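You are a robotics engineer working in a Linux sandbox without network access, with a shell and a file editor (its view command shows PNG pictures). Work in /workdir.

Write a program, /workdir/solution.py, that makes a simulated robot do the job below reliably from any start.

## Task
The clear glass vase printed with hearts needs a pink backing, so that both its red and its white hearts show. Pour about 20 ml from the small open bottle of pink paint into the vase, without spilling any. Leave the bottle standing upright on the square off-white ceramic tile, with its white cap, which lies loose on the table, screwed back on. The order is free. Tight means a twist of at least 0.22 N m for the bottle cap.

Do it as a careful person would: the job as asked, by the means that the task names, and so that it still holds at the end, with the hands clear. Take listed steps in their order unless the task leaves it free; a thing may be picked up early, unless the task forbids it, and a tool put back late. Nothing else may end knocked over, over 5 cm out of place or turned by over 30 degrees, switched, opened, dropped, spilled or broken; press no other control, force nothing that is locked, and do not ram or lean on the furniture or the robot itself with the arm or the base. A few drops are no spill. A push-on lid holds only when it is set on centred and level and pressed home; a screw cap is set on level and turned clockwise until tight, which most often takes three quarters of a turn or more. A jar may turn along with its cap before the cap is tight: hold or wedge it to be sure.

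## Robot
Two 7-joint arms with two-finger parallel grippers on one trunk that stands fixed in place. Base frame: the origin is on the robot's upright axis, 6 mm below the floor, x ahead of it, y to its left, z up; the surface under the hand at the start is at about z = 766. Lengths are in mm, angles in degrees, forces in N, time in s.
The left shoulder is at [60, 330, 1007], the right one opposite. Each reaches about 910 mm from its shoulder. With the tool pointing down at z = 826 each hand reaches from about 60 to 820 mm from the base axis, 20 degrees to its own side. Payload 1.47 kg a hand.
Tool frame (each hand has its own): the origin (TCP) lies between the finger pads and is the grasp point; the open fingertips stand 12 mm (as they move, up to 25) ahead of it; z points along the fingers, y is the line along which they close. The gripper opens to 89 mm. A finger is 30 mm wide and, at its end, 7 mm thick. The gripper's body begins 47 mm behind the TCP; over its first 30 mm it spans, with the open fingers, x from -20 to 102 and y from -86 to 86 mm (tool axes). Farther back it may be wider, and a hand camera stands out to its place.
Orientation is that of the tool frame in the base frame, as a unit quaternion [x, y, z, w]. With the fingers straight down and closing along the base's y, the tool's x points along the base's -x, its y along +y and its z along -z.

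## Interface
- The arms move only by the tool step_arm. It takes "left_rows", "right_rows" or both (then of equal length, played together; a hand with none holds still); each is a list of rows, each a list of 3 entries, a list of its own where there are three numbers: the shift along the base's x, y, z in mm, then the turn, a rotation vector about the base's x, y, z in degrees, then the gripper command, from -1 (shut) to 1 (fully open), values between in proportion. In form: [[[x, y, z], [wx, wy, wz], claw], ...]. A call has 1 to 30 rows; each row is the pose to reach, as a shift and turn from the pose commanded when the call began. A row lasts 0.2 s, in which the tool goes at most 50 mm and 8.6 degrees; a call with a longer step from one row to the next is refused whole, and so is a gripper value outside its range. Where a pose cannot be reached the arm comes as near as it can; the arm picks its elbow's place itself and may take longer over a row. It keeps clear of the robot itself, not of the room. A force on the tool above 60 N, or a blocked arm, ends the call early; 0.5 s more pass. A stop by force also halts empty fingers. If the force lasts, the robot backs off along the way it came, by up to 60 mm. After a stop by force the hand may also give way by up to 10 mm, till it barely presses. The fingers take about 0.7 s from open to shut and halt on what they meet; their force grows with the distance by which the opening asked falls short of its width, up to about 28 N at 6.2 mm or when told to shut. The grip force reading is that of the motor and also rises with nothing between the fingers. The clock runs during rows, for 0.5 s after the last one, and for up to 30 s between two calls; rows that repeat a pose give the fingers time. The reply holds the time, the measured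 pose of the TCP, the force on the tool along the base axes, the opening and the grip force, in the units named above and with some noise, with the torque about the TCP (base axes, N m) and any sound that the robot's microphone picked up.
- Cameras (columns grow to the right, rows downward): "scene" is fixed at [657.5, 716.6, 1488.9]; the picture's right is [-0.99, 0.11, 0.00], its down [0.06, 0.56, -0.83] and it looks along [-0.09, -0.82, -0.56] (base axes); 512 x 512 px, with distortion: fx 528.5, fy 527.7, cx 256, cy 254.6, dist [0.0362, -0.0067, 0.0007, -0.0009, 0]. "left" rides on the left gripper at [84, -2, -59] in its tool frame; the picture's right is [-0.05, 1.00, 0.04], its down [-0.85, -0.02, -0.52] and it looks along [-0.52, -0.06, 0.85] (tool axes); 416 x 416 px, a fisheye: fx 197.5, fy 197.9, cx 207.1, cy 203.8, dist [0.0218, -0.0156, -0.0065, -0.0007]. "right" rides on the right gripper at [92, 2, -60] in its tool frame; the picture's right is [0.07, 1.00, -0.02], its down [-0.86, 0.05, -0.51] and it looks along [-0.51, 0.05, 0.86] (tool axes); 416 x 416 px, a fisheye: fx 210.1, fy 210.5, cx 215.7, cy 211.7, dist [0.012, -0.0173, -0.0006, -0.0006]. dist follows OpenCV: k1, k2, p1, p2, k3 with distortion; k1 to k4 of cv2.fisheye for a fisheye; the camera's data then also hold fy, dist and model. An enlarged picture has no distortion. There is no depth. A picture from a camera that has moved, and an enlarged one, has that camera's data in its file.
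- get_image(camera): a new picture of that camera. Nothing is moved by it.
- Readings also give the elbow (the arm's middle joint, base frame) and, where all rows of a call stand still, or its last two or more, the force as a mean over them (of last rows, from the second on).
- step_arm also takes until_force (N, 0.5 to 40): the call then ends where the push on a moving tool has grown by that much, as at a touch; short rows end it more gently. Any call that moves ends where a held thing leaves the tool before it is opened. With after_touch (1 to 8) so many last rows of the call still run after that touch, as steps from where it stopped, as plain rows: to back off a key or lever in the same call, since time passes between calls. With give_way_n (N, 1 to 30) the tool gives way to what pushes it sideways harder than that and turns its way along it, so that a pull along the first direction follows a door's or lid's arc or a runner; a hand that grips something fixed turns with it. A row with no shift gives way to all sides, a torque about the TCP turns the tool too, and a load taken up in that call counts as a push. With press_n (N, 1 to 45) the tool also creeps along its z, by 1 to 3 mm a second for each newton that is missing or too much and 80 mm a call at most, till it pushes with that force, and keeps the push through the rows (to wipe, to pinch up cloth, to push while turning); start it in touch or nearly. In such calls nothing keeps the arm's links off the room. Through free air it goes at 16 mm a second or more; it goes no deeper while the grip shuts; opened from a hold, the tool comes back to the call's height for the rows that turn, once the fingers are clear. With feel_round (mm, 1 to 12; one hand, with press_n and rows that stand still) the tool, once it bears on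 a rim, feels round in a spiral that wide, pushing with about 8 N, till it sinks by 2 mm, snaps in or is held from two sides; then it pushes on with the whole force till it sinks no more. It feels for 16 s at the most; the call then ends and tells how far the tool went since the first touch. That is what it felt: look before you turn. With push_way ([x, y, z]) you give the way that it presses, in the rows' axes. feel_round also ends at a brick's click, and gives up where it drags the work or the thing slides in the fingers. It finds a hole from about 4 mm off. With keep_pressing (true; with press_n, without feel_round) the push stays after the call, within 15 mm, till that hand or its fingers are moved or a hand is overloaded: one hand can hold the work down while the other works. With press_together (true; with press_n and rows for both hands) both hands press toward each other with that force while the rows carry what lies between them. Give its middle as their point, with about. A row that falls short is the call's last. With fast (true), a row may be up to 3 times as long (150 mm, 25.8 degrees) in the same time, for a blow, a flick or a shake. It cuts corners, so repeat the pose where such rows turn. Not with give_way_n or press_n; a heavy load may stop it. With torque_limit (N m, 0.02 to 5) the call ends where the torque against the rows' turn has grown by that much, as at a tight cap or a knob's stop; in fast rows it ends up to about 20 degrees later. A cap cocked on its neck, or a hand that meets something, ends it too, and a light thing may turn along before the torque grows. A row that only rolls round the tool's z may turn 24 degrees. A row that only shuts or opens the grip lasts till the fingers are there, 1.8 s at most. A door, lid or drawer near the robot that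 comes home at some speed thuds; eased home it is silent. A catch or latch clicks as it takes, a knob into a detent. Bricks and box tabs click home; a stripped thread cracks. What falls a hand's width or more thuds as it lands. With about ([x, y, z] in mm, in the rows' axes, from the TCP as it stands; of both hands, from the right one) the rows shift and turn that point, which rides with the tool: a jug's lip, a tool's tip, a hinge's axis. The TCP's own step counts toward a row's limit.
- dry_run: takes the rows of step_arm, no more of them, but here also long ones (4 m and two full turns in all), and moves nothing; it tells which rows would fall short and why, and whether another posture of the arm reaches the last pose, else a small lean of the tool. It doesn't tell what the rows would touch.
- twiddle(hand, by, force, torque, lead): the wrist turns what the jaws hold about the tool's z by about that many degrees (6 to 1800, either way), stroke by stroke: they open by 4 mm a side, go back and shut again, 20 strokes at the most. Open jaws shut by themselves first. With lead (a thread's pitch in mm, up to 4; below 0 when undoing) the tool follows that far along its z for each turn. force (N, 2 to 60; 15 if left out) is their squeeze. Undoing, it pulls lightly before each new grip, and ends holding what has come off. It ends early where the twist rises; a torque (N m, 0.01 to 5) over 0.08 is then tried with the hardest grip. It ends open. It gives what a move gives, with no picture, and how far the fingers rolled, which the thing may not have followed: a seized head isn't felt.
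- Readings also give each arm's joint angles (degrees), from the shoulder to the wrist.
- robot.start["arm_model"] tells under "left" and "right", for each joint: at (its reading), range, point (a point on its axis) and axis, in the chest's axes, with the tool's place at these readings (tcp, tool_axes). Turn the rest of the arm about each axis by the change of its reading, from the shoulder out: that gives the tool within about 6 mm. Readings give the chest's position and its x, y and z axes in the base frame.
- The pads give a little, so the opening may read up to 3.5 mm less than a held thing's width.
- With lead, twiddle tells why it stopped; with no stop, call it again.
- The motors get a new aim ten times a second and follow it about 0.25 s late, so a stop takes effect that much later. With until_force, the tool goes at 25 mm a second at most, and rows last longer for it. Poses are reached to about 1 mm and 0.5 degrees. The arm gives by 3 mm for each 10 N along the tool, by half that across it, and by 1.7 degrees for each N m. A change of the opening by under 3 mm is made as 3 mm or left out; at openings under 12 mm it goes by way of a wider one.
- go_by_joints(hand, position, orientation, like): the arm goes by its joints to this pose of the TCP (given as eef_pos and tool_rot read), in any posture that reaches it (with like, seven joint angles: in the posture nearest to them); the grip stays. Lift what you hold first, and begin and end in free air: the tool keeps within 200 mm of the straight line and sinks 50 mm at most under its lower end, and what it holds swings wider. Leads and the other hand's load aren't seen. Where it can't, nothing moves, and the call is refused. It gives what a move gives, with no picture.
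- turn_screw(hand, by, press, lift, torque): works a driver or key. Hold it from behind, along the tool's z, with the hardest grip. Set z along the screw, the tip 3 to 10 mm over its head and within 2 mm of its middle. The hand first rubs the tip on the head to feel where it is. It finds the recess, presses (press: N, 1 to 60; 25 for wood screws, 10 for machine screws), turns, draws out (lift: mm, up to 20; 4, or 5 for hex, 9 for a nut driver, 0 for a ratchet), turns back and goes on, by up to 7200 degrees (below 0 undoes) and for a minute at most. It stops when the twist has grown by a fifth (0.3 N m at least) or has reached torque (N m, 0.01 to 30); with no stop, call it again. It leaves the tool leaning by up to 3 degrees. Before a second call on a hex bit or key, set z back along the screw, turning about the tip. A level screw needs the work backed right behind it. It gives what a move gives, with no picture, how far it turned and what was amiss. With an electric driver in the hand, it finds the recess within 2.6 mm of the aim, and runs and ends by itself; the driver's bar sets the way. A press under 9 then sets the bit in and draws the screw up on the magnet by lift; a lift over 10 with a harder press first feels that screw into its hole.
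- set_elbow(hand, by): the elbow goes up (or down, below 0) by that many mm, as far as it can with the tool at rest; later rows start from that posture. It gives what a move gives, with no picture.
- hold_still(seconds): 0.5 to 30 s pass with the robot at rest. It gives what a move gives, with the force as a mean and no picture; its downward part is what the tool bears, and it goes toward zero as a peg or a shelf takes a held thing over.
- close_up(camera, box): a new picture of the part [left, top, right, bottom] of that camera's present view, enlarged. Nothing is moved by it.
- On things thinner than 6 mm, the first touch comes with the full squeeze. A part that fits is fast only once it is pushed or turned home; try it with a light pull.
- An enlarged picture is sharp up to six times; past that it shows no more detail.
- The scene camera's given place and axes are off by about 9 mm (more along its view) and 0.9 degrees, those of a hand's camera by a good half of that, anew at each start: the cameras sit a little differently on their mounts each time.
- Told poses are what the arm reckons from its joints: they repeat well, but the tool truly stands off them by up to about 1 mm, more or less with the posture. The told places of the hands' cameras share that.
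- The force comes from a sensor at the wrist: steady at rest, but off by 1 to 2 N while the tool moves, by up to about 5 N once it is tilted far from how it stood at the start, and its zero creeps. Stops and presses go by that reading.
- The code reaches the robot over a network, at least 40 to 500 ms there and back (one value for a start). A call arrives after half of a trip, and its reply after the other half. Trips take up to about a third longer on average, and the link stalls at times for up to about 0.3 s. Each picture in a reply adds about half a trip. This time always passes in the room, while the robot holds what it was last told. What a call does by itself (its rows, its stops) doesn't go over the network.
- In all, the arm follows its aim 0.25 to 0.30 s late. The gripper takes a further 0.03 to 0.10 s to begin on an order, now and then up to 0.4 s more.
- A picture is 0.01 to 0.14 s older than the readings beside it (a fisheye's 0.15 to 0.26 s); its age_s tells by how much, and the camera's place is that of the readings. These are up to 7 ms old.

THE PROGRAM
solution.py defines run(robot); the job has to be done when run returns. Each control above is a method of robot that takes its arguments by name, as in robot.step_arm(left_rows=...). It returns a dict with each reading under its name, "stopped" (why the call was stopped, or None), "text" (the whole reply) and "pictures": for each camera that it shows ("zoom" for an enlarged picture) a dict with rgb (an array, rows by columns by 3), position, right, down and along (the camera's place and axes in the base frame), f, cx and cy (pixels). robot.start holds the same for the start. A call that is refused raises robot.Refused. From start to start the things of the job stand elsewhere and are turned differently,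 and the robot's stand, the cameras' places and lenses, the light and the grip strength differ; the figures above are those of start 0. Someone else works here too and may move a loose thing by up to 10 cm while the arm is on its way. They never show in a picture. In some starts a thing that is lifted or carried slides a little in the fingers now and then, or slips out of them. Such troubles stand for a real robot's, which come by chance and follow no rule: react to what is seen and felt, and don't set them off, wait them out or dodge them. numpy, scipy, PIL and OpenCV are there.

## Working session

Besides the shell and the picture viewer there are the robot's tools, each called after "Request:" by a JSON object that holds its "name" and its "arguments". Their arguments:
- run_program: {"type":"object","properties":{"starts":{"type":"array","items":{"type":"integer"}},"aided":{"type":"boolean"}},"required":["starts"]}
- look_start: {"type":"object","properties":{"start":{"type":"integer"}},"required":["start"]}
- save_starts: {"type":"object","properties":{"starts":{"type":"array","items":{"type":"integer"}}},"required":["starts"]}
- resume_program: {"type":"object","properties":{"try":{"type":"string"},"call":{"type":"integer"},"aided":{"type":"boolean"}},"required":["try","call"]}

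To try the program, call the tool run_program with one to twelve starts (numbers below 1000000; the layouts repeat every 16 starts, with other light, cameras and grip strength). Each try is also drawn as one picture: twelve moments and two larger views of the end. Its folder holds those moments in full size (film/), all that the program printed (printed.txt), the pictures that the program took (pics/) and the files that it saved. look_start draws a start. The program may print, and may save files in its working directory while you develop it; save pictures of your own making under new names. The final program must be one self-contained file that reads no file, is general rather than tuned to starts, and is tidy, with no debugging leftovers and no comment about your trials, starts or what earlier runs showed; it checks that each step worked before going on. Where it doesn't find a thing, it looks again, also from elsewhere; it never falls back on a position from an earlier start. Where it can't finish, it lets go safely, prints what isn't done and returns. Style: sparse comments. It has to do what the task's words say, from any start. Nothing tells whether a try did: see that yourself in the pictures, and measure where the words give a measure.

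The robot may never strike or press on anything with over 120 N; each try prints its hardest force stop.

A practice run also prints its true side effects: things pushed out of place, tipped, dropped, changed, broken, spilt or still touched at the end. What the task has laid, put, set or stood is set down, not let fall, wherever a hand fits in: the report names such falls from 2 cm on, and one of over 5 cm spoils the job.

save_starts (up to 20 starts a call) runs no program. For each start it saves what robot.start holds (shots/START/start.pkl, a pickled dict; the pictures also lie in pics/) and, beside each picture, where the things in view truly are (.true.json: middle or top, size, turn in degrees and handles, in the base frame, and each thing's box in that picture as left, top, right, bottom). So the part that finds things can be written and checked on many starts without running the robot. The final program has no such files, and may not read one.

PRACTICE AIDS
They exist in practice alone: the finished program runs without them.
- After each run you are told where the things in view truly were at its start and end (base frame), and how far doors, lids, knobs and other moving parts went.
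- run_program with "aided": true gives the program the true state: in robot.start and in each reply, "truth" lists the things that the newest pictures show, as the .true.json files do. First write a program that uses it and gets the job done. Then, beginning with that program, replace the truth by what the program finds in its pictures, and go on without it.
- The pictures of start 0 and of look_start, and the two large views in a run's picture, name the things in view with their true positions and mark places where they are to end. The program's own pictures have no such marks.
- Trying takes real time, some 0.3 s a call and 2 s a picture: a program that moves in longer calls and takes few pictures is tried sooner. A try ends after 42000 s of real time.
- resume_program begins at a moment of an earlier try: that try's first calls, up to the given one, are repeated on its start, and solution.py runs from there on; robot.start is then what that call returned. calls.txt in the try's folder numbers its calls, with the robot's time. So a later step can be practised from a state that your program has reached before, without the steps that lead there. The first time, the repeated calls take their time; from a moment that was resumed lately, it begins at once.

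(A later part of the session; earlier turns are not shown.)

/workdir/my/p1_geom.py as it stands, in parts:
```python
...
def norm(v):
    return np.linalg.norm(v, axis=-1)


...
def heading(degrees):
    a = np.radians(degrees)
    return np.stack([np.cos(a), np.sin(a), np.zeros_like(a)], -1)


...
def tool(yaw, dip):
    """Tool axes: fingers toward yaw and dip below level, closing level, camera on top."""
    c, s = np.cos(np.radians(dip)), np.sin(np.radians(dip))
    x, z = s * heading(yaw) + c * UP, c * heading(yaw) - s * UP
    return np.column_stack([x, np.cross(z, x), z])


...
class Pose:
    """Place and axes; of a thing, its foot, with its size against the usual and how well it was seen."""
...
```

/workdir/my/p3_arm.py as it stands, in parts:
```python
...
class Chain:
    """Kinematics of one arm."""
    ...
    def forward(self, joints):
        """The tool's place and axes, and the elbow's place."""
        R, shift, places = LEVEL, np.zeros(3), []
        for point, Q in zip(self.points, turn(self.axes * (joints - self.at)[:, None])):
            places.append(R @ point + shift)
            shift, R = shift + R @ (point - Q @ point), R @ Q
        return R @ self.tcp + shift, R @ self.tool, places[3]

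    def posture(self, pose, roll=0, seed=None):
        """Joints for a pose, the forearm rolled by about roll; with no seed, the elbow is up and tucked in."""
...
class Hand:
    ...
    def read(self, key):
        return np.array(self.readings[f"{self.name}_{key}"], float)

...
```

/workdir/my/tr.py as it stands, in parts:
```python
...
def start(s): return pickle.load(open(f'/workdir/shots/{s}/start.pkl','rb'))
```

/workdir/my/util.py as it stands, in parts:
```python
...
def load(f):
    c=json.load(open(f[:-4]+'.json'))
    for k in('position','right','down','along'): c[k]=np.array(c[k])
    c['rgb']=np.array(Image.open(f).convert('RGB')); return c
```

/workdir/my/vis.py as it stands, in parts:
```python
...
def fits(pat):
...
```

```bash
cd /workdir/my && sed -n 1,420p p4_job.py
```

```text
# ---------------------------------------------------------------- paint

AMOUNT = 20.0          # ml
PUDDLE_DEPTH = 0.43    # cm, while the paint spreads freely
LIP_DEPTH = 5.0        # mm that the paint stands over the lip as it stops running
VASE_FLOOR = 14.0
FLOOR_GRID = np.moveaxis(np.mgrid[-55:55:0.5, -55:55:0.5, :1][..., 0], 0, -1)


def paint_kept(tilt):
    """The ml that stay in the bottle at this tilt."""
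    h, x = np.mgrid[1.75:BOTTLE.height:0.5, -16:16:0.2]
    r = np.interp(h, BOTTLE.h[1:-1], BOTTLE.r[1:-1]) - 1.05
    c, s = np.cos(np.radians(tilt)), np.sin(np.radians(tilt))
    level = max(height * c for height, _ in BOTTLE.rings) - BOTTLE.bore * s + LIP_DEPTH
    return 2 * np.sqrt(np.maximum(r * r - x * x, 0))[h * c - x * s < level].sum() * 0.5 * 0.2 / 1000


TILTS = np.arange(112.0, 40, -2)
KEPT = np.array([paint_kept(tilt) for tilt in TILTS])


def disc(size):
    return cv2.getStructuringElement(cv2.MORPH_ELLIPSE, (size, size))


def puddle_area(bare, now):
    """The square cm that have turned pink between two colour maps of the vase's floor."""
    red, blue, _ = np.subtract(now, bare)
    pinker = (red + 0.6 * blue) * (norm(FLOOR_GRID) < 43)
    paint = cv2.morphologyEx(np.uint8(pinker > max(0.1, 0.4 * np.quantile(pinker, 0.99))), cv2.MORPH_OPEN, disc(3))
    paint = cv2.morphologyEx(cv2.morphologyEx(paint, cv2.MORPH_CLOSE, disc(21)), cv2.MORPH_OPEN, disc(15))
    blots, _ = cv2.findContours(paint, cv2.RETR_EXTERNAL, cv2.CHAIN_APPROX_SIMPLE)
    return max((cv2.contourArea(cv2.convexHull(blot)) for blot in blots), default=0) * 0.05 ** 2


# ---------------------------------------------------------------- the job

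BOTTLE_GRIP = 52.0
GRIPPER_CORNERS = np.array([(x, side * y, z) for x in (-15, 15) for side in (-1, 1)
                            for y, z in ((27, 24), (30, -15), (65, -47))], float)
GRIPPER_DISCS = np.array([(x, side * y, r) for side in (-1, 1) for x, y, r in (
    (15, 36, 14), (-15, 42, 14), (-45, 56, 22), (-90, 0, 55), (-150, 0, 50), (-210, 0, 55))], float)
ELBOW_OUT = [-45, 90, 85, 140, 0, -45, -90]
LEFT_YAW, RIGHT_YAW = -62, 28


class Job:
    def __init__(self, robot):
        readings = dict(robot.start)
        self.left, self.right = Hand(robot, "left", readings), Hand(robot, "right", readings)
        self.scene = Eye(robot, "scene")
        self.table, self.seen = 762.0, {}
        self.bottle, self.bottle_size, self.sightings, self.bumped = BOTTLE, 1.0, [], ""
        self.roll, self.kept, self.fills, self.bare_floor = 0.0, 48.0, [], None

    def point(self, x, y, height=0.0):
        return np.array([x, y, self.table + height])

    def spot(self, shape, height=0.0):
        return self.point(*self.seen[shape.body].p[:2], height)

    def distance(self, shape):
        return norm((self.seen.get(shape, Pose()).p - self.right.chain.shoulder)[:2])

    def outward(self, hand, p, dip, yaw=0.0):
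        return Pose(p, tool(hand.chain.radial(p) + yaw, dip))

    def left_aside(self):
        if self.left.load:
            self.left.move(Pose(self.point(640, 280, 240), tool(-25, 0)))
        else:
            self.left.swing(Pose(self.point(640, 330, 340), tool(0, 45)))

    # ------------------------------------------------------------ finding

    def survey(self):
        self.scene.adapt()
        for shape in (BOTTLE, VASE, CAP, TILE):
            self.spy(shape, [self.scene])
        for hand, y in ((self.left, 160), (self.right, -120)):
            hand.open_to(89)
            for x in (700, 770, 630):
                hand.swing(self.outward(hand, self.point(x, y, 340), 45))
                if hand.eye.calibrate():
                    break
            else:
                raise Trouble(f"the {hand.name} camera does not show its fingers")

    def looks(self, shape, eyes, stances):
        """What is seen where the thing last was, then round that place, then all over the table."""
        areas = [(self.point(680, -60), 330)]
        if shape in self.seen:
            areas.insert(0, (self.spot(shape), 135))
            yield eyes[0].measure(shape, replace(self.seen[shape], p=self.spot(shape)), 35)
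        for area, eye, stance in product(areas, eyes, stances):
            yield eye.search(stance, *area)

    def spy(self, shape, eyes, may_lie=False):
        """Note where the thing is. A small one has look-alikes, so it takes a good match to end the search."""
        best, (enough, reach) = Pose(), (0.85, 880) if shape in LYING else (0, 1000)
        for pose in filter(None, self.looks(shape, eyes, [shape, LYING[shape]] if may_lie else [shape])):
            if pose.match > best.match and norm((pose.p - self.right.chain.shoulder)[:2]) < reach:
                best = self.seen[shape] = pose
            if best.match > enough:
                break
        return best.match > 0

    def lookout(self, hand, spot):
        """A pose with the camera over a spot, the fingers out of its way."""
        out = (spot - hand.chain.shoulder) * [1, 1, 0]
        reach = np.clip(norm(out) - 70, 380, 700)
        return self.outward(hand, spot - out + unit(out) * reach + UP * 310, np.interp(reach, [420, 620], [90, 45]))

    def beside(self, shape):
        """A pose for the left camera to one side of a thing that the right hand works at."""
        above, distance = self.spot(shape, 215), 280 if shape is TILE else 230
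        places = [above + heading(self.right.chain.radial(above) + side) * (distance + more)
                  for side in np.arange(102.0, 20, -6) for more in range(0, 100, 10)]
        p = min(places, key=lambda p: max(abs(norm((p - self.left.chain.shoulder)[:2]) - 650), 170))
        return self.outward(self.left, p, 50, -15)

    def find(self, shape, hand):
        """The free hand looks for a thing, from several places if need be."""
        other, y = (self.left, -130) if hand is self.right else (self.right, 220)
        poses = [self.lookout(hand, self.point(x, y + dy)) for x, dy in ((620, -50), (780, 0), (480, 0), (620, 80))]
        if shape in self.seen:
            poses.insert(0, self.lookout(hand, self.spot(shape)) if hand is self.right else self.beside(shape))
        for pose in poses:
            with suppress(Trouble):
                hand.swing(pose)
            if self.spy(shape, [hand.eye, other.eye, self.scene], shape in LYING):
                return
        raise Hopeless(f"the {shape.name} is not found")

    def find_upright(self, shape):
        """Find the bottle or the cap, see from above how it rests, and stand it up if it has fallen."""
        hand = self.right
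        self.left_aside()
        for _ in range(6):
            self.find(shape, hand)
            hand.swing(self.lookout(hand, self.spot(shape)))
            standing = hand.eye.measure(shape, Pose(self.spot(shape)), 25) or Pose()
            lying = standing.match < 0.88 and hand.eye.search(LYING[shape], self.spot(shape), 60)
            if lying and lying.match > standing.match:
                across = hand.eye.measure(LYING[shape], lying @ Pose(R=turn(UP * 90)), 14) or lying
                self.tip_up(LYING[shape], max(lying, across, key=lambda pose: pose.match))
            elif shape is CAP and standing.match and hand.eye.sees_into(standing):
                self.tip_up(CAP, standing)
            else:
                return
        raise Hopeless(f"the {shape.name} does not come to stand")

    def confirm(self, shape, eye, doubt, least=0.72):
        pose = eye.measure(shape, replace(self.seen[shape.body], p=self.spot(shape)), doubt, least)
        if pose is None:
            raise Trouble(f"the {shape.name} is not where it was")
        self.seen[shape.body] = pose

    def level(self):
        """The table's height and the bottle's size, from how large it first looks from three heights."""
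        eye, seen = (self.right.pose @ self.right.eye.place).p, self.seen[self.bottle]
        if len(self.sightings) < 3:
            self.sightings.append((1, (eye[2] - self.table) / seen.size, eye[2]))
            rows = np.array([*self.sightings, (0, 150, 150)])
            self.table, self.bottle_size = np.linalg.lstsq(rows[:, :2], rows[:, 2], rcond=None)[0]
        self.seen[self.bottle] = Pose(eye + (seen.p - eye) * self.bottle_size / seen.size, size=self.bottle_size)

    # ------------------------------------------------------------ taking and setting down

    def pick(self, shape, R, offset, roll=0):
        """Come down on a thing by stages, looking at each, then take and lift it."""
        hand = self.right
        hand.open_to(66)
        hand.swing(Pose(self.spot(shape, 170) + offset, R), roll)
        for height, doubt in ((70, 35), (0, 12), (None, 6)):
            self.confirm(shape, hand.eye, doubt)
            if shape is self.bottle:
                self.level()
            if height is not None:
                goal = Pose(self.spot(shape, height) + offset, R)
                hand.move(Pose(np.r_[goal.p[:2], hand.pose.p[2]], R))
                self.bumped = hand.follow(hand.line(goal, 10) + [goal], until_force=6)
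                hand.arrive(goal, self.bumped)
        hand.shut_on(shape.body, self.seen[shape.body] @ shape.inner)
        stopped = hand.follow(hand.line(Pose(UP * 60) @ hand.pose, 5))
        if stopped or hand.see_load() > 6:
            self.let_go(65)
            raise Trouble(f"the {shape.name} slid in the fingers")
        hand.rise(140, 15)
        hand.see_load()

    def room(self, yaw):
        """The gap to the vase of a gripper that takes the bottle from the side."""
        vase = (self.seen.get(VASE, Pose()).p - self.spot(self.bottle)) @ turn(UP * yaw)
        return (norm(GRIPPER_DISCS[:, :2] - vase[:2]) - GRIPPER_DISCS[:, 2]).min() - VASE.radius

    def bottle_yaw(self):
        best = self.right.chain.radial(self.spot(self.bottle)) - 12
        return max(best + np.arange(-20, 29, 4), key=lambda yaw: min(self.room(yaw), 18) - 0.1 * abs(yaw - best))

    def take_bottle(self):
        self.find_upright(self.bottle)
        self.spy(VASE, [self.right.eye])
        if self.room(self.bottle_yaw()) < (22 if self.bumped else 4):
            self.move_clear(self.bottle, self.spot(self.bottle) - self.spot(VASE))
        elif self.bumped:
            self.move_clear(self.bottle, self.clear_spot(self.bottle) - self.spot(self.bottle))
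        yaw, toward_tips = self.bottle_yaw(), np.clip(self.distance(VASE) - 880, 3, 12)
        self.pick(self.bottle, tool(yaw, 30), UP * BOTTLE_GRIP - heading(yaw) * toward_tips, 40)

    def move_clear(self, shape, free_side, dip=100):
        """Lift a thing out of an awkward place from above, and stand it where there is room."""
        lean = heading(self.right.chain.radial(self.spot(shape)) - 90) * max(self.distance(shape) - 650, 0) / 5
        R = turn(lean) @ tool(bearing(free_side), dip)
        self.pick(shape, R, UP * 0.6 * shape.height - R[:, 2] * 17 + unit(free_side) * 4)
        self.seen[shape] = Pose(self.clear_spot(shape))
        self.put_back()

    def set_down(self, foot):
        hand = self.right
        for height in (70, 30, 20):
            hand.see_load()
            hand.move(hand.holding(foot + UP * height, hand.pose.R), 12)
        self.let_go(34)

    def let_go(self, depth):
        """Lower the right hand's load till it stands, and leave it there."""
        hand, shape = self.right, self.right.load
        if not hand.touch_down(depth):
            raise Trouble(f"the {shape.name} met nothing to stand on")
        self.seen[shape] = Pose(hand.held.p, size=hand.grip.size)
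        hand.open_to(60)
        hand.rise(70, 10)
        hand.rise(110)

    def put_back(self):
        hand, foot = self.right, self.spot(self.right.load)
        dip = angle(hand.grip.axis) - 90
        yaw = hand.chain.radial(foot) if hand.load is CAP else self.bottle_yaw()
        self.left_aside()
        hand.swing(hand.holding(foot + UP * 200, tool(yaw, dip)), 40 * (dip < 45))
        self.set_down(foot)

    def clear_spot(self, body):
        """A place within easy reach, as far as can be from the other things."""
        others = [shape for shape in (VASE, TILE, CAP) if shape in self.seen and shape is not body]
        places = self.point(*self.right.chain.shoulder[:2]) + heading(np.arange(18.0, 46, 3)) * 545
        return max(places, key=lambda p: min([60] + [norm(p - self.spot(shape)) - shape.extent for shape in others]))

    def tip_up(self, shape, pose):
        """Give a fallen thing a quarter turn, its far end upward. One that lies awkwardly is only laid straight."""
        print(f"The {shape.body.name} has fallen over.")
        hand, place, yaw = self.right, self.clear_spot(shape.body), bearing(pose.R[:, 0])
        out, radial = (pose.p - hand.chain.shoulder) * [1, 1, 0], hand.chain.radial(place)
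        if shape.body is CAP and out @ heading(yaw) < 0:
            yaw += 180
        self.seen[shape.body] = replace(pose, R=turn(UP * yaw))
        if self.bumped:
            take, put = tool(yaw + 180, 90), tool(radial - 150, 90)
        elif norm(out + heading(yaw) * 100) > 690:
            take, put = tool(yaw, 90), tool(radial, 90)
        else:
            take, put = tool(yaw, 110), tool(radial, 30)
        self.pick(shape, take, UP * 12.5 - take[:, 2] * 17)
        hand.swing(Pose(place + UP * 200, put))
        hand.see_load()
        lowest = min(hand.held.p[2], hand.held.at(shape.body.height)[2], hand.pose.p[2] - 25)
        hand.rise(self.table + 25 - lowest, 12)
        self.let_go(40)

    # ------------------------------------------------------------ from hand to hand

    def meeting_place(self):
        return self.point(575, -60, 200)

    def offer(self):
        """The left hand holds the bottle upright at the meeting place."""
        for _ in range(3):
            self.left.move(self.left.holding(self.meeting_place(), tool(LEFT_YAW, 0)))
            if self.left.see_load(0) < 3:
                return
        raise Trouble("the bottle keeps sliding in the left hand")

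    def pass_to_left(self):
        left, right, R = self.left, self.right, tool(LEFT_YAW, 0)
        left.swing(Pose(self.point(600, 130, 230), tool(-45, 0)), seed=ELBOW_OUT)
        left.open_to(62)
        right.swing(right.holding(self.meeting_place(), tool(RIGHT_YAW, 30)))
        for short in (80, 4):
            if right.see_load() > 2:
                right.move(right.holding(self.meeting_place(), tool(RIGHT_YAW, 30)), 8)
            left.move(Pose(right.held.at(9) - R[:, 2] * short, R), 15)
        left.shut_on(self.bottle, right.held)
        right.open_to(58)
        right.rise(75)
        left.see_load()

    def pass_to_right(self):
        left, right, R = self.left, self.right, tool(RIGHT_YAW, 65)
        right.open_to(58)
        above = Pose(self.meeting_place() + UP * 140, R)
        (right.move if norm(right.pose.p - above.p) < 60 else right.swing)(above)
        self.offer()
        right.move(Pose(left.held.at(min(left.grip_height + 53, self.bottle.height + 4)), R), 12, until_force=8)
        right.shut_on(self.bottle, left.held)
        left.open_to(62)
        self.withdraw_left()

    def withdraw_left(self):
        self.left.move(self.left.pose @ Pose(-UP * 70))
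        self.left.move(Pose(self.point(600, 300, 300), tool(-25, 20)))
        self.left.open_to(89)

    def bottle_into(self, hand):
        """Get the bottle into this hand, from wherever it is."""
        if self.right.load is CAP:
            self.put_back()
        if hand.load:
            return
        if hand is self.left:
            self.bottle_into(self.right)
            self.pass_to_left()
        elif self.left.load:
            self.pass_to_right()
        else:
            self.take_bottle()

    # ------------------------------------------------------------ pouring

    def pouring_axes(self, roll):
        dip = np.interp(self.distance(VASE), [860, 885], [30, 15])
        return tool(self.right.chain.radial(self.spot(VASE)) - 12, dip) @ turn(-UP * roll)

    def pouring_pose(self, roll):
        """The hand rolled this far, the bottle's mouth over the vase and all clear of the rim."""
        grip, vase, R = self.right.grip, self.seen[VASE], self.pouring_axes(roll)
        mouth = grip.at(BOTTLE.height)
        short = max(self.distance(VASE) - 900 - mouth[2], 0)
        if short > 26:
            raise Trouble("the vase is out of reach")
        lowest = min((GRIPPER_CORNERS @ R[2]).min(), grip.p @ R[2] - BOTTLE.radius)
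        p = vase.p - heading(self.right.chain.radial(vase.p)) * short - R @ mouth
        return Pose(np.r_[p[:2], vase.at(VASE.height)[2] + np.interp(roll, [0, 65], [35, 12]) - lowest], R)

    def tilt_to(self, tilt):
        hand, rolls = self.right, np.arange(0, 151.0, 3)
        roll = np.interp(tilt, [angle(self.pouring_axes(r) @ hand.grip.axis) for r in rolls], rolls)
        poses = [self.pouring_pose(r) for r in np.linspace(self.roll, roll, int(abs(roll - self.roll) / 4) + 2)]
        self.roll = roll
        hand.arrive(poses[-1], hand.follow(hand.line(poses[1], 10) + poses[2:]))

    def check_pouring_grip(self):
        self.right.see_load(3)
        if self.right.grip.at(BOTTLE.height)[0] < 19:
            raise Trouble("the bottle has slid too far to pour past the fingers")

    def vase_floor(self):
        middle = self.seen[VASE].at(VASE_FLOOR)
        view = self.left.eye.look_at(middle, 52)
        return [sample(plane, view.project(middle + FLOOR_GRID)) for plane in view.colour]

    def pour(self):
        hand = self.right
        self.left_aside()
        if hand.load:
            self.put_back()
        self.find(VASE, hand)
        self.take_bottle()
        for _ in range(4):
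            expected = self.spot(VASE)
            hand.swing(self.pouring_pose(0), 40)
            self.find(VASE, self.left)
            if norm(self.spot(VASE) - expected) < 25:
                break
            self.left_aside()
        self.confirm(VASE, self.left.eye, 25)
        self.check_pouring_grip()
        try:
            for tilt in (25, 50):
                self.tilt_to(tilt)
                self.check_pouring_grip()
            self.confirm(VASE, self.left.eye, 8)
            self.meter()
        finally:
            if hand.load:
                self.tilt_to(min(angle(hand.held.axis), 50))
                hand.call("hold_still", seconds=2)
                self.tilt_to(0)
            self.roll = 0.0

    def meter(self):
        """Tilt by steps. The growing puddle tells how full the bottle was, and so how far to go."""
        if not self.fills:
            self.bare_floor = self.vase_floor()
        while True:
            goal = max(np.median(self.fills) - AMOUNT, KEPT[1]) if self.fills else 0.6 * AMOUNT
            if self.kept < goal + 0.4:
                break
            self.kept = max(self.kept - 4, goal)
            self.tilt_to(np.interp(self.kept, KEPT * self.bottle_size ** 3, TILTS))
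            self.right.call("hold_still", seconds=2.5)
            area = puddle_area(self.bare_floor, self.vase_floor())
            if 5 < area < 45:
                self.fills.append(self.kept + area * PUDDLE_DEPTH)
            self.check_pouring_grip()
        if not self.fills or np.median(self.fills) - self.kept < 0.85 * AMOUNT:
            raise Hopeless("too little paint is seen in the vase")

    # ------------------------------------------------------------ capping

    def bring_cap(self):
        right = self.right
        self.find_upright(CAP)
        if self.distance(CAP) > 670:
            self.move_clear(CAP, heading(right.chain.radial(self.spot(CAP))), 80)
        elif self.bumped:
            self.move_clear(CAP, self.clear_spot(CAP) - self.spot(CAP))
```

```bash
cd /workdir/my && sed -n 420,545p p4_job.py; cat dbg.py mk.py x2.py
```

```text
            self.move_clear(CAP, self.clear_spot(CAP) - self.spot(CAP))
        self.pick(CAP, tool(right.chain.radial(self.spot(CAP)), 90), UP * 29)
        right.swing(Pose(self.meeting_place() + UP * 150, tool(RIGHT_YAW, 90)))

    def cap_over(self, point):
        right, R = self.right, tool(RIGHT_YAW, 90)
        right.see_load(1)
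        if norm(right.grip.at(12)[:2]) > 4 or angle(right.grip.axis, -UP) > 5 or right.grip.p[2] > 40:
            raise Trouble("the cap has slid in the fingers")
        right.move(Pose(point - R @ right.grip.p, R), 8)

    def seat_cap(self):
        """Lower the cap on the neck. True if it has sunk past the rim onto the thread."""
        right = self.right
        self.offer()
        if self.left.grip_height > 30:
            raise Trouble("the bottle has slid too deep into the left hand")
        bottle = self.left.held
        self.cap_over(bottle.at(BOTTLE.height + 30))
        view = right.eye.look_at([bottle.at(20), bottle.at(BOTTLE.height)], 24)
        seen = fit(BOTTLE, [view], bottle, [3, 3, 1], tilt=1.5)
        mouth = (seen if seen.match > 0.6 else bottle).at(BOTTLE.height)
        self.cap_over(mouth + UP * 6)
        if not right.touch_down(24):
            return False
        if right.held.p[2] > mouth[2] - 5:
            right.follow([right.pose] * 5, press_n=6, feel_round=5)
        return right.held.p[2] < mouth[2] - 5

    def screw_cap(self):
        """True if the cap has come tight; one that jams early is cocked, and is taken off again."""
        right, turned = self.right, 0
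        right.load = None
        for _ in range(2):
            stopped = right.call("twiddle", hand="right", by=900, force=25, torque=0.28, lead=2.5)
            turned += abs(right.readings["fingers rolled"])
            if stopped:
                break
        if "torque" not in stopped:
            raise Trouble("the cap does not come tight")
        if turned < 240:
            right.call("twiddle", hand="right", by=-(turned + 360), force=25, lead=-2.5)
            right.shut_on(CAP, right.held)
        return turned >= 240

    def close_bottle(self):
        left, right = self.left, self.right
        if left.load and left.grip_height > 30:
            self.bottle_into(right)
        self.bottle_into(left)
        self.bring_cap()
        for _ in range(3):
            if self.seat_cap() and self.screw_cap():
                break
            right.rise(40, 8)
        else:
            raise Trouble("the cap does not go onto the neck")
        right.open_to(50)
        right.rise(45)
        self.seen[CAPPED] = self.seen[BOTTLE]
        self.bottle = left.load = CAPPED
        left.see_load()

    # ------------------------------------------------------------ standing it on the tile

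    def stand_on_tile(self):
        left, right = self.left, self.right
        self.bottle_into(right)
        self.find(TILE, left)
        R = tool(right.chain.radial(self.spot(TILE)), 65)
        right.swing(right.holding(self.spot(TILE, 200), R))
        for height in (200, 110, 76):
            right.see_load()
            right.move(right.holding(self.spot(TILE, height), R))
            self.confirm(TILE, left.eye, 20, 0.6)
        self.set_down(self.spot(TILE, TILE.height))
        self.confirm(TILE, left.eye, 20, 0.6)
        if not any(eye.measure(self.bottle, self.seen[self.bottle], 15, 0.65) for eye in (right.eye, left.eye)):
            raise Trouble("the bottle is not seen upright on the tile")

    def empty_hands(self):
        if self.left.load:
            self.bottle_into(self.right)
        if self.right.load:
            self.put_back()

    # ------------------------------------------------------------ running

    def back_off(self):
        left, right = self.left, self.right
        if not right.load:
            right.open_to(60)
        if not left.load and norm(left.pose.p - self.meeting_place()) < 100:
            left.open_to(62)
            self.withdraw_left()
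        clear = self.meeting_place()[2] + 150 if left.load else self.table + 225
        if right.follow(right.line(Pose(UP * max(clear - right.pose.p[2], 0)) @ right.pose, 12)):
            raise Trouble("the right hand cannot rise")

    def persist(self, step):
        for attempt in range(7):
            try:
                if attempt:
                    self.back_off()
                step()
                return True
            except Trouble as trouble:
                print(f"Trouble: {trouble}.")
                if isinstance(trouble, Hopeless):
                    break
        with suppress(Trouble):
            self.back_off()
        return False


def run(robot):
    job = Job(robot)
    steps = {"the paint is not poured in full": job.pour, "the cap is not screwed on": job.close_bottle,
             "the bottle does not stand on the tile": job.stand_on_tile}
    ready = job.persist(job.survey)
    undone = [failure for failure, step in steps.items() if not (ready and job.persist(step))]
    if not job.persist(job.empty_hands):
        undone.append("a hand still holds its load, for want of a safe place")
    print("Not done: " + "; ".join(undone) + "." if undone else "Done.")


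# ---- development harness
import pickle, time, traceback
_run = run
def run(robot):
    np.set_printoptions(precision=1, suppress=True, linewidth=170)
    t0 = time.time(); T = {}; log = []; lines = []; st = {'n': 0, 'clock': 0}
    N = {BOTTLE: 'paint bottle', CAPPED: 'paint bottle', VASE: 'heart print vase', CAP: 'bottle cap', TILE: 'ceramic tile'}
    def say(*a, loud=False):
        lines.append('%3d %5.1f ' % (st['n'], st['clock']) + ' '.join(map(str, a)))
        if loud: print(lines[-1])
    class Spy:
        Refused, start = robot.Refused, robot.start
        def __getattr__(self, name):
            def call(**k):
                st['n'] += 1
                try: r = getattr(robot, name)(**k)
                except robot.Refused: st['n'] -= 1; say('REFUSED', name, k.get('hand'), np.array(k.get('position')), loud=True); raise
                k.get('feel_round') and say('FEEL', r.get('the right tool went since the first touch'), loud=True); st['clock'] = r.get('clock', st['clock'])
                if name in ('get_image', 'close_up'):
                    T.clear(); st['pic'] = list(r['pictures'].values())[0]
                    for t in r.get('truth') or []:
                        if not (t['name'] in ('bottle cap', 'paint bottle') and t['centre'][0] > 940): T[t['name']] = t
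                if r.get('stopped'): say('STOP', name, r['stopped'][:90], r.get('right_eef_pos'), r.get('right_finger_gap'), r.get('left_finger_gap'))
                if 'leant' in r.get('text', ''): say('LEANT', [l for l in r['text'].split('\n') if 'leant' in l], loud=True)
                if name == 'twiddle': say('twiddle', {k: v for k, v in r.items() if 'roll' in k}, r['right_eef_pos'], loud=True)
                if name == 'go_by_joints' and abs(np.subtract(r[k['hand'] + '_joint angles'], k['like'])).max() > 25: say('POSTURE', r[k['hand'] + '_joint angles'], np.array(k['like']), loud=True)
                if 'right_elbow' in r and r['right_elbow'][1] < -350 and st['clock'] > 60: say('ELBOW', r['right_elbow'])
                return r
            return call
    G = globals(); _fit, _pud = fit, puddle_area
    def fit2(shape, views, guess, *a, **k):
        f = _fit(shape, views, guess, *a, **k); t = T.get(N.get(shape)); e = ''
        if t: e = f.at(t['size'][2] / 2) - t['centre'], t['tilt']
        say('fit', shape.name, traceback.extract_stack()[-3].name, traceback.extract_stack()[-2].name, f.p, 'tilt %.1f size %.3f match %.2f' % (angle(f.axis), f.size, f.match), 'err', *e)
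        log.append(dict(n=st['n'], kind=shape.name, pics=[(v.lens, v.pose.p, v.pose.R, v.white) for v in views], guess=vars(guess).copy(), pose=vars(f).copy(), args=(a, k), truth=t))
        return f
    def pud2(bare, now):
        a = _pud(bare, now); j = st['job']; t = T.get('paint bottle'); v = j.left.eye.view(st['pic']); vase = j.seen[VASE]
        say('puddle %.1f kept %.1f tilt %.1f' % (a, j.kept or 0, angle(j.right.held.axis)), np.array(j.fills), loud=a > 0)
        log.append(dict(n=st['n'], kind='puddle', pics=[(v.lens, v.pose.p, v.pose.R, v.white)], pose=vars(vase).copy(), area=a, kept=j.kept, bare=bare, now=now, tilt=angle(j.right.held.axis), clock=st['clock']))
        return a
    G['fit'], G['puddle_area'] = fit2, pud2
    def wrap(cls, name):
        f = getattr(cls, name)
        def g(self, *a, **k):
            if cls is Job: st['job'] = self; say('>', name)
            before = getattr(self, 'grip', None)
            r = f(self, *a, **k)
            if name == 'see_load' and r > 2 and self.grip is not before: say('SLID', self.name, self.load.name, self.grip.at(self.load.height) - before.at(self.load.height), '%.1f' % angle(self.grip.axis, before.axis), loud=r > 5.5)
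            if name == 'level': say('table %.1f size %.3f' % (self.table, self.bottle_size), T.get('paint bottle', {}).get('foot_top_z'))
            return r
        setattr(cls, name, g)
    OVERRIDES
    for n in ('survey', 'take_bottle', 'pour', 'pass_to_left', 'bring_cap', 'close_bottle', 'pass_to_right', 'stand_on_tile', 'set_down', 'put_back', 'back_off', 'level', 'find', 'pick', 'seat_cap', 'screw_cap', 'offer', 'tip_up', 'move_clear', 'find_upright'): wrap(Job, n)
    wrap(Hand, 'see_load')
    try: _run(Spy())
    except StopIteration: pass
    except Exception: traceback.print_exc()
    print('real', round(time.time() - t0), 'clock', st['clock'], 'calls', st['n'])
    open('log.txt', 'w').write('\n'.join(lines) + '\n'); pickle.dump(log, open('fits.pkl', 'wb'))
import sys
s=''.join(open('/workdir/my/'+f).read() for f in('p1_geom.py','p2_vision.py','p3_arm.py','p4_job.py'))
O={'log':'pass',
'dry':'''def meter(self):
        b = self.vase_floor(); self.tilt_to(56); puddle_area(b, self.vase_floor())
    Job.meter = meter''',
'dump':'''def dump(self):
        if self.bare_floor: puddle_area(self.bare_floor, self.vase_floor())
        h = self.right; self.left.swing(Pose(self.point(640, 330, 340), tool(0, 45)))
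        P = Pose(self.spot(BOTTLE, 250), tool(self.bottle_yaw(), 30)); h.swing(P, 40); h.rise(-60)
        for r in (90, 170): h.move(Pose(P.p - UP * 60, P.R @ turn(-UP * r)))
        h.call("hold_still", seconds=6); raise StopIteration
    Job.pass_to_left = dump''',
}
O['all']=O['dump']+'\n    Job.pour = lambda self: (self.find(VASE, self.right), self.take_bottle(), dump(self))'
if len(sys.argv)>1:
    o=O[sys.argv[1]] if sys.argv[1] in O else open(sys.argv[1]).read().strip().replace('\n','\n    ')
    s+=open('/workdir/my/dbg.py').read().replace('OVERRIDES',o)
open('/workdir/solution.py','w').write(s); compile(s,'s','exec'); print(len(s.split('\n')),'lines')
Job.pour = lambda self: None
_pick, _sot = Job.pick, Job.stand_on_tile
drops = {'cap': 1, 'bottle': 1}
rng = np.random.default_rng(int(abs(robot.start['right_eef_pos'][0]) * 10))
def pick(self, shape, R, offset, roll=0):
    _pick(self, shape, R, offset, roll); h = self.right
    if shape is CAP and abs(R[2, 2]) > 0.99 and drops['cap']:
        drops['cap'] -= 1
        h.swing(Pose(self.clear_spot(CAP) + UP * 200, tool(20, 50)), 0); h.rise(-130)
        h.open_to(60); raise Trouble('test: cap let fall')
Job.pick = pick
def sot(self):
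    if drops['bottle'] and self.bottle is CAPPED:
        drops['bottle'] -= 1; self.bottle_into(self.right); h = self.right
        h.swing(Pose(self.clear_spot(CAP) + UP * 220, tool(rng.uniform(-140, 180), 112)), 0); h.rise(-140)
        h.open_to(80); raise Trouble('test: bottle let fall')
    _sot(self)
Job.stand_on_tile = sot
```

```bash
cd /workdir && ls runs | tail -12; for s in 7 11 6; do echo == $s; grep -n -E "REFUSED|SLID|LEANT|Trouble|fallen|slid|slipped" runs/026_start$s/log.txt | cut -c1-330 | head -24; done
```

```text
024_start4
024_start5
024_start6
024_start7
024_start9
025_start6
026_start11
026_start4
026_start5
026_start6
026_start7
026_start9
== 7
75:128 222.5 SLID left capped bottle [-0.2  0.  -4.9] 2.5
101:177 299.4 REFUSED go_by_joints right [ 558.  -108.1  955.2]
102:178 302.6 REFUSED go_by_joints right [ 558.  -108.1  955.2]
103:179 304.6 REFUSED go_by_joints right [ 558.  -108.1  955.2]
108:183 308.5 REFUSED go_by_joints right [ 501.6   41.  1009.1]
109:184 310.8 REFUSED go_by_joints right [ 501.6   41.  1009.1]
110:185 314.3 REFUSED go_by_joints right [ 501.6   41.  1009.1]
115:189 317.1 REFUSED go_by_joints right [ 503.5   40.9 1009.1]
116:190 318.6 REFUSED go_by_joints right [ 503.5   40.9 1009.1]
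117:191 319.6 REFUSED go_by_joints right [ 503.5   40.9 1009.1]
122:195 322.4 REFUSED go_by_joints right [ 503.6   40.7 1009.1]
123:196 323.9 REFUSED go_by_joints right [ 503.6   40.7 1009.1]
124:197 324.9 REFUSED go_by_joints right [ 503.6   40.7 1009.1]
129:201 327.7 REFUSED go_by_joints right [ 503.5   40.7 1009.1]
130:202 329.1 REFUSED go_by_joints right [ 503.5   40.7 1009.1]
131:203 330.2 REFUSED go_by_joints right [ 503.5   40.7 1009.1]
136:207 332.9 REFUSED go_by_joints right [ 503.6   40.7 1009.1]
137:208 334.4 REFUSED go_by_joints right [ 503.6   40.7 1009.1]
138:209 335.4 REFUSED go_by_joints right [ 503.6   40.7 1009.1]
141:212 339.1 REFUSED go_by_joints right [ 572.9 -137.7 1009.1]
142:213 341.2 REFUSED go_by_joints right [ 572.9 -137.7 1009.1]
143:214 342.7 REFUSED go_by_joints right [ 572.9 -137.7 1009.1]
146:217 345.4 REFUSED go_by_joints right [ 572.9 -137.7 1009.1]
147:218 346.5 REFUSED go_by_joints right [ 572.9 -137.7 1009.1]
== 11
78:138 203.2 REFUSED go_by_joints right [532.2 -57.6 965.7]
79:139 206.1 REFUSED go_by_joints right [532.2 -57.6 965.7]
81:143 210.3 SLID right cap [-1.2  0.   1.5] 0.5
101:181 262.4 SLID right cap [-2.3  0.   2.5] 5.5
115:213 315.3 SLID right cap [-2.4  0.  -1.4] 2.8
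120:218 322.6 SLID right cap [ 1.6  0.  -1.3] 1.7
130:228 376.3 SLID left capped bottle [ 0.2  0.  -3.3] 0.1
180:308 507.4 SLID right capped bottle [-2.7  0.   3.3] 0.9
182:310 511.8 REFUSED go_by_joints right [483.7  12.9 965.7]
183:311 516.1 REFUSED go_by_joints right [483.7  12.9 965.7]
184:312 518.6 REFUSED go_by_joints right [483.7  12.9 965.7]
189:316 522.8 REFUSED go_by_joints right [ 684.2 -125.4 1020.3]
190:317 525.5 REFUSED go_by_joints right [ 684.2 -125.4 1020.3]
191:318 527.1 REFUSED go_by_joints right [ 684.2 -125.4 1020.3]
196:322 530.2 REFUSED go_by_joints right [ 684.3 -125.3 1020.3]
197:323 531.9 REFUSED go_by_joints right [ 684.3 -125.3 1020.3]
198:324 533.0 REFUSED go_by_joints right [ 684.3 -125.3 1020.3]
203:328 535.9 REFUSED go_by_joints right [ 684.2 -125.3 1020.3]
204:329 537.4 REFUSED go_by_joints right [ 684.2 -125.3 1020.3]
205:330 538.5 REFUSED go_by_joints right [ 684.2 -125.3 1020.3]
210:334 541.3 REFUSED go_by_joints right [ 684.4 -125.3 1020.3]
211:335 542.8 REFUSED go_by_joints right [ 684.4 -125.3 1020.3]
212:336 543.9 REFUSED go_by_joints right [ 684.4 -125.3 1020.3]
217:340 546.8 REFUSED go_by_joints right [ 684.4 -125.2 1020.3]
== 6
48: 84 116.6 SLID right cap [-0.1  0.  -2.2] 0.7
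66:115 163.0 SLID right cap [-0.5  0.  -2.4] 0.5
121:203 321.8 SLID right capped bottle [-1.2  0.   2.4] 0.5
148:243 381.0 SLID right capped bottle [-0.4  0.   0.6] 2.6
191:310 469.9 SLID right capped bottle [ 8.3  0.  -3.9] 1.1
214:349 526.2 SLID right capped bottle [ 7.   0.  -3.5] 1.1
237:388 582.1 SLID right capped bottle [ 7.8  0.  -3.4] 1.0
```

```bash
cd /workdir && grep -h "refused" runs/026_start7/printed.txt runs/026_start11/printed.txt | cut -c1-600 | sort | uniq -c; sed -n 170,186p runs/026_start7/calls.txt | cut -c1-420
```

```text
     26 Trouble: a move of the right arm was refused: it found no way there; nothing moved.
170 287.3 s step_arm
171 290.9 s step_arm
172 291.0 s close_up
173 293.1 s step_arm
174 296.2 s step_arm
175 296.3 s close_up
176 299.4 s step_arm
177 299.4 s close_up
178 302.6 s step_arm
179 304.6 s step_arm
180 305.7 s step_arm
181 307.5 s go_by_joints
182 308.5 s hold_still
183 308.6 s close_up
184 310.8 s step_arm
185 314.3 s step_arm
186 315.2 s step_arm
```

```bash
cd /workdir/my && cat t18.py | head -30; cat > t19.py <<'E'
import pickle
exec(''.join(open(f).read() for f in('p1_geom.py','p2_vision.py','p3_arm.py')))
np.set_printoptions(precision=0,suppress=True,linewidth=150)
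s=pickle.load(open('/workdir/shots/7/start.pkl','rb'))
ch=Chain(s['arm_model']['right'],np.array(s['chest position']))
print(ch.range, ch.shoulder)
for r in (545,580,620,660):
  for h in (200,40):
    for yaw,roll in ((0,0),(-12,40)):
        p=np.r_[ch.shoulder[:2],758+h]+heading(30.)*r
        P=Pose(p,tool(30+yaw,30)); j=ch.posture(P,roll); print(r,h,yaw,roll,j,norm(ch.forward(j)[0]-p).round(1),ch.forward(j)[2])
E
python t19.py
```

```text
from vis import *
exec(open('p3_arm.py').read())
s=pickle.load(open('/workdir/shots/0/start.pkl','rb')); ch=Chain(s['arm_model']['right'],np.array(s['chest position']))
def elbow(j):
    R, shift = LEVEL, np.zeros(3)
    for point, Q in list(zip(ch.points, turn(ch.axes * (j - ch.at)[:, None])))[:3]:
        shift, R = shift + R @ (point - Q @ point), R @ Q
    return R@ch.points[3]+shift
if __name__=='__main__':
  for d in (420,465,545,620,700,780):
    for yaw in (-40,-12,0,28):
        out=[]
        for h in (222,52):
            p=np.r_[(ch.shoulder+heading(8.)*d)[:2],760+h]; P=Pose(p,tool(8+yaw,30)); j=ch.posture(P,40)
            out+=[str(j.round().astype(int)).ljust(36),'%4d %2d'%(elbow(j)[1],norm(ch.forward(j)[0]-p))]
        print(d,'%3d'%yaw,*out)
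[[-175. -116. -175.   -3. -175.  -95. -175.]
 [ 175.  118.  175.  181.  175.  178.  175.]] [  60. -330. 1007.]
545 200 0 0 [ 30.   5.  -0. 150.   0. -35.  -0.] 0.0 [ 129. -290. 1294.]
545 200 -12 40 [ 43.   8.   1. 145.  39. -37. -19.] 0.0 [ 127. -266. 1290.]
545 40 0 0 [ 30.  39.  -0. 142.   0. -62.  -0.] 0.0 [ 256. -217. 1200.]
545 40 -12 40 [ 23.  42.  18. 139.  25. -64. -13.] 0.0 [ 268. -223. 1192.]
580 200 0 0 [ 30.  10.  -0. 143.   0. -33.  -0.] 0.0 [ 150. -278. 1286.]
580 200 -12 40 [ 42.  13.   1. 138.  40. -35. -21.] 0.0 [ 146. -251. 1281.]
580 40 0 0 [ 30.  41.  -0. 136.   0. -57.  -0.] 0.0 [ 261. -214. 1193.]
580 40 -12 40 [ 23.  44.  19. 132.  26. -60. -16.] 0.0 [ 274. -222. 1183.]
620 200 0 0 [ 30.  16.  -0. 134.   0. -30.  -0.] 0.0 [ 174. -264. 1274.]
620 200 -12 40 [ 44.  18.  -3. 129.  41. -32. -23.] 0.0 [ 164. -232. 1268.]
620 40 0 0 [ 30.  44.  -0. 128.   0. -51.  -0.] 0.0 [ 268. -210. 1183.]
620 40 -12 40 [ 23.  47.  19. 124.  28. -55. -20.] 0.0 [ 281. -217. 1171.]
660 200 0 0 [ 30.  22.  -0. 125.   0. -27.  -0.] 0.0 [ 196. -252. 1260.]
660 200 -12 40 [ 48.  24.  -8. 120.  42. -27. -23.] 0.0 [ 177. -209. 1253.]
660 40 0 0 [ 30.  47.  -0. 119.   0. -46.  -0.] 0.0 [ 276. -205. 1169.]
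660 40 -12 40 [ 25.  50.  17. 114.  30. -50. -23.] 0.0 [ 286. -208. 1157.]
```

```bash
cd /workdir && ls runs/026_start7 runs/026_start7/film | head -40; sed -n 92,108p runs/026_start7/log.txt | cut -c1-200; sed -n 70,82p runs/026_start11/log.txt | cut -c1-200; python - <<'E'
import pickle,numpy as np
np.set_printoptions(precision=2,suppress=True)
for s,ns in((7,(160,178)),(11,(125,139)),(11,(295,311))):
    L=pickle.load(open(f'/workdir/runs/026_start{s}/fits.pkl','rb'))
    for e in L:
        if ns[0]<=e['n']<=ns[1]: print(s,e['n'],e['kind'],e['pose']['p'],e['pose']['R'][:,0],e['pose']['R'][:,2])
E
```

```text
runs/026_start7:
calls.txt
film
film.png
fits.pkl
log.txt
pics
printed.txt
solution.py

runs/026_start7/film:
00_0s.png
01_4s.png
02_16s.png
03_46s.png
04_70s.png
05_90s.png
06_116s.png
07_137s.png
08_183s.png
09_261s.png
10_307s.png
11_373s.png
161 271.7 fit lying capped bottle <genexpr> measure [ 588.9 -137.7  755.2] tilt 0.0 size 1.007 match 0.96 err
162 271.7 fit lying capped bottle find_upright measure [ 595.4 -129.1  755.2] tilt 0.0 size 0.992 match 0.25 err
162 271.7 > tip_up
162 271.7 > pick
166 279.0 fit lying capped bottle confirm measure [ 584.9 -133.9  755.2] tilt 0.0 size 0.993 match 0.94 err
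169 285.6 fit lying capped bottle confirm measure [ 584.9 -135.1  755.2] tilt 0.0 size 0.995 match 0.97 err
172 290.9 fit lying capped bottle confirm measure [ 584.8 -136.   755.2] tilt 0.0 size 0.994 match 1.00 err
175 296.2 fit capped bottle g see_load [ 588.5 -183.9  830.9] tilt 89.6 size 1.000 match 0.98 err [-0.2  0.4  1.2] 91
177 299.4 fit capped bottle g see_load [ 588.8 -183.5  970.7] tilt 89.4 size 1.000 match 0.95 err [0.2 0.8 0.2] 91
177 299.4 REFUSED go_by_joints right [ 558.  -108.1  955.2]
178 302.6 REFUSED go_by_joints right [ 558.  -108.1  955.2]
179 304.6 REFUSED go_by_joints right [ 558.  -108.1  955.2]
179 304.6 > back_off
180 305.7 > stand_on_tile
180 305.7 > find
183 308.5 fit tile looks measure [510.8  48.7 755.2] tilt 0.0 size 1.011 match 1.00 err [-1.2 -2.3  0.2] 0
183 308.5 REFUSED go_by_joints right [ 501.6   41.  1009.1]
123 177.7 fit cap find_upright sees_into [422.7 -71.8 765.7] tilt 0.0 size 1.031 match 1.00 err [-0.3 -0.8  1.1] 180
123 177.7 > tip_up
123 177.7 > pick
127 183.1 fit cap confirm measure [422.6 -71.2 765.7] tilt 0.0 size 1.029 match 0.96 err [-0.4 -0.2  1.1] 180
130 189.6 fit cap confirm measure [422.7 -71.2 765.7] tilt 0.0 size 1.012 match 0.93 err [-0.3 -0.2  0.8] 180
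133 194.9 fit cap confirm measure [422.3 -70.9 765.7] tilt 0.0 size 0.998 match 0.88 err [-0.7  0.1  0.7] 180
136 200.1 fit cap g see_load [420.1 -71.6 824.9] tilt 1.7 size 1.000 match 0.94 err [-1.6 -0.6 -0.1] 180
138 203.2 fit cap g see_load [421.2 -71.1 965.6] tilt 1.9 size 1.000 match 0.95 err [-1.5 -0.  -0.4] 180
138 203.2 REFUSED go_by_joints right [532.2 -57.6 965.7]
139 206.1 REFUSED go_by_joints right [532.2 -57.6 965.7]
143 210.3 fit cap g see_load [556.2 -44.3 953.1] tilt 79.3 size 1.000 match 0.96 err [ 0.  -0.2 -1.6] 100
143 210.3 SLID right cap [-1.2  0.   1.5] 0.5
145 217.7 STOP step_arm stopped in row 16 (right hand): the force on the tool changed by as much as was asked; the [531.9, -57.5, 790.7] 26.8 32.4
7 161 lying capped bottle [ 588.93 -137.7   755.19] [-0.08  1.    0.  ] [0. 0. 1.]
7 162 lying capped bottle [ 595.45 -129.05  755.19] [-1.   -0.05  0.  ] [0. 0. 1.]
7 166 lying capped bottle [ 584.89 -133.86  755.19] [-0.08  1.    0.  ] [0. 0. 1.]
7 169 lying capped bottle [ 584.92 -135.1   755.19] [-0.08  1.    0.  ] [0. 0. 1.]
7 172 lying capped bottle [ 584.83 -135.96  755.19] [-0.08  1.    0.  ] [0. 0. 1.]
7 175 capped bottle [ 588.53 -183.92  830.87] [ 0.   -0.01  1.  ] [-0.09  1.    0.01]
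7 177 capped bottle [ 588.78 -183.49  970.73] [-0.   -0.01  1.  ] [-0.09  1.    0.01]
11 127 cap [422.57 -71.24 765.7 ] [1. 0. 0.] [0. 0. 1.]
11 130 cap [422.74 -71.17 765.7 ] [1. 0. 0.] [0. 0. 1.]
11 133 cap [422.26 -70.93 765.7 ] [1. 0. 0.] [0. 0. 1.]
11 136 cap [420.07 -71.62 824.95] [-1.    0.01  0.03] [0.03 0.   1.  ]
11 138 cap [421.16 -71.1  965.57] [-1.    0.01  0.03] [0.03 0.01 1.  ]
11 298 lying capped bottle [515.91 -68.72 765.7 ] [-0.67 -0.74  0.  ] [0. 0. 1.]
11 301 lying capped bottle [515.58 -69.64 765.7 ] [-0.67 -0.74  0.  ] [0. 0. 1.]
11 304 lying capped bottle [514.58 -71.15 765.7 ] [-0.67 -0.74  0.  ] [0. 0. 1.]
11 307 capped bottle [548.55 -33.68 842.45] [-0.01 -0.01  1.  ] [-0.67 -0.74 -0.02]
11 308 capped bottle [548.76 -33.6  842.39] [-0.01 -0.01  1.  ] [-0.67 -0.74 -0.02]
11 310 capped bottle [547.69 -33.87 980.1 ] [0.01 0.01 1.  ] [-0.67 -0.74  0.01]
```

```bash
cd /workdir && for f in runs/0{1,2}*/log.txt; do n=$(grep -c REFUSED $f); [ $n -gt 0 ] && echo "$f $n: $(grep -B3 -m1 REFUSED $f | grep -E '>|REFUSED' | cut -c11-90 | tr '\n' '|')"; done; ls -d runs/0{1,2}*/log.txt | wc -l
```

```text
runs/021_start2/log.txt 4: REFUSED go_by_joints right [500.9  -9.9 970.8]|
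runs/021_start3/log.txt 5: REFUSED go_by_joints right [ 578.4 -161.5  955.5]|
runs/021_start4/log.txt 5: REFUSED go_by_joints right [ 578.3 -161.4  953.4]|
runs/021_start5/log.txt 3: fit lying cap <genexpr> measure [630.7  28.8 759. ] tilt 0.0 size 1.075 match 0.|fit lying cap <genexpr> measure [561.6  82.7 759. ] tilt 0.0 size 1.061 match 0.|> pick|REFUSED go_by_joints right [606.2  68.5 958. ]|
runs/024_start4/log.txt 8: fit lying capped bottle <genexpr> measure [1038.4 -292.   753.7] tilt 0.0 size 1|> pick|REFUSED go_by_joints right [1019.7 -242.5  975.7]|
runs/024_start5/log.txt 13: > tip_up|> pick|REFUSED go_by_joints right [649.7 247.7 958.6]|
runs/024_start6/log.txt 8: fit lying capped bottle <genexpr> measure [1053.5 -258.8  767.6] tilt 0.0 size 1|> pick|REFUSED go_by_joints right [1015.1 -260.3  989.6]|
runs/026_start11/log.txt 41: REFUSED go_by_joints right [532.2 -57.6 965.7]|
runs/026_start5/log.txt 2: REFUSED go_by_joints right [445.4  55.3 959.2]|
runs/026_start7/log.txt 39: REFUSED go_by_joints right [ 558.  -108.1  955.2]|
47
```

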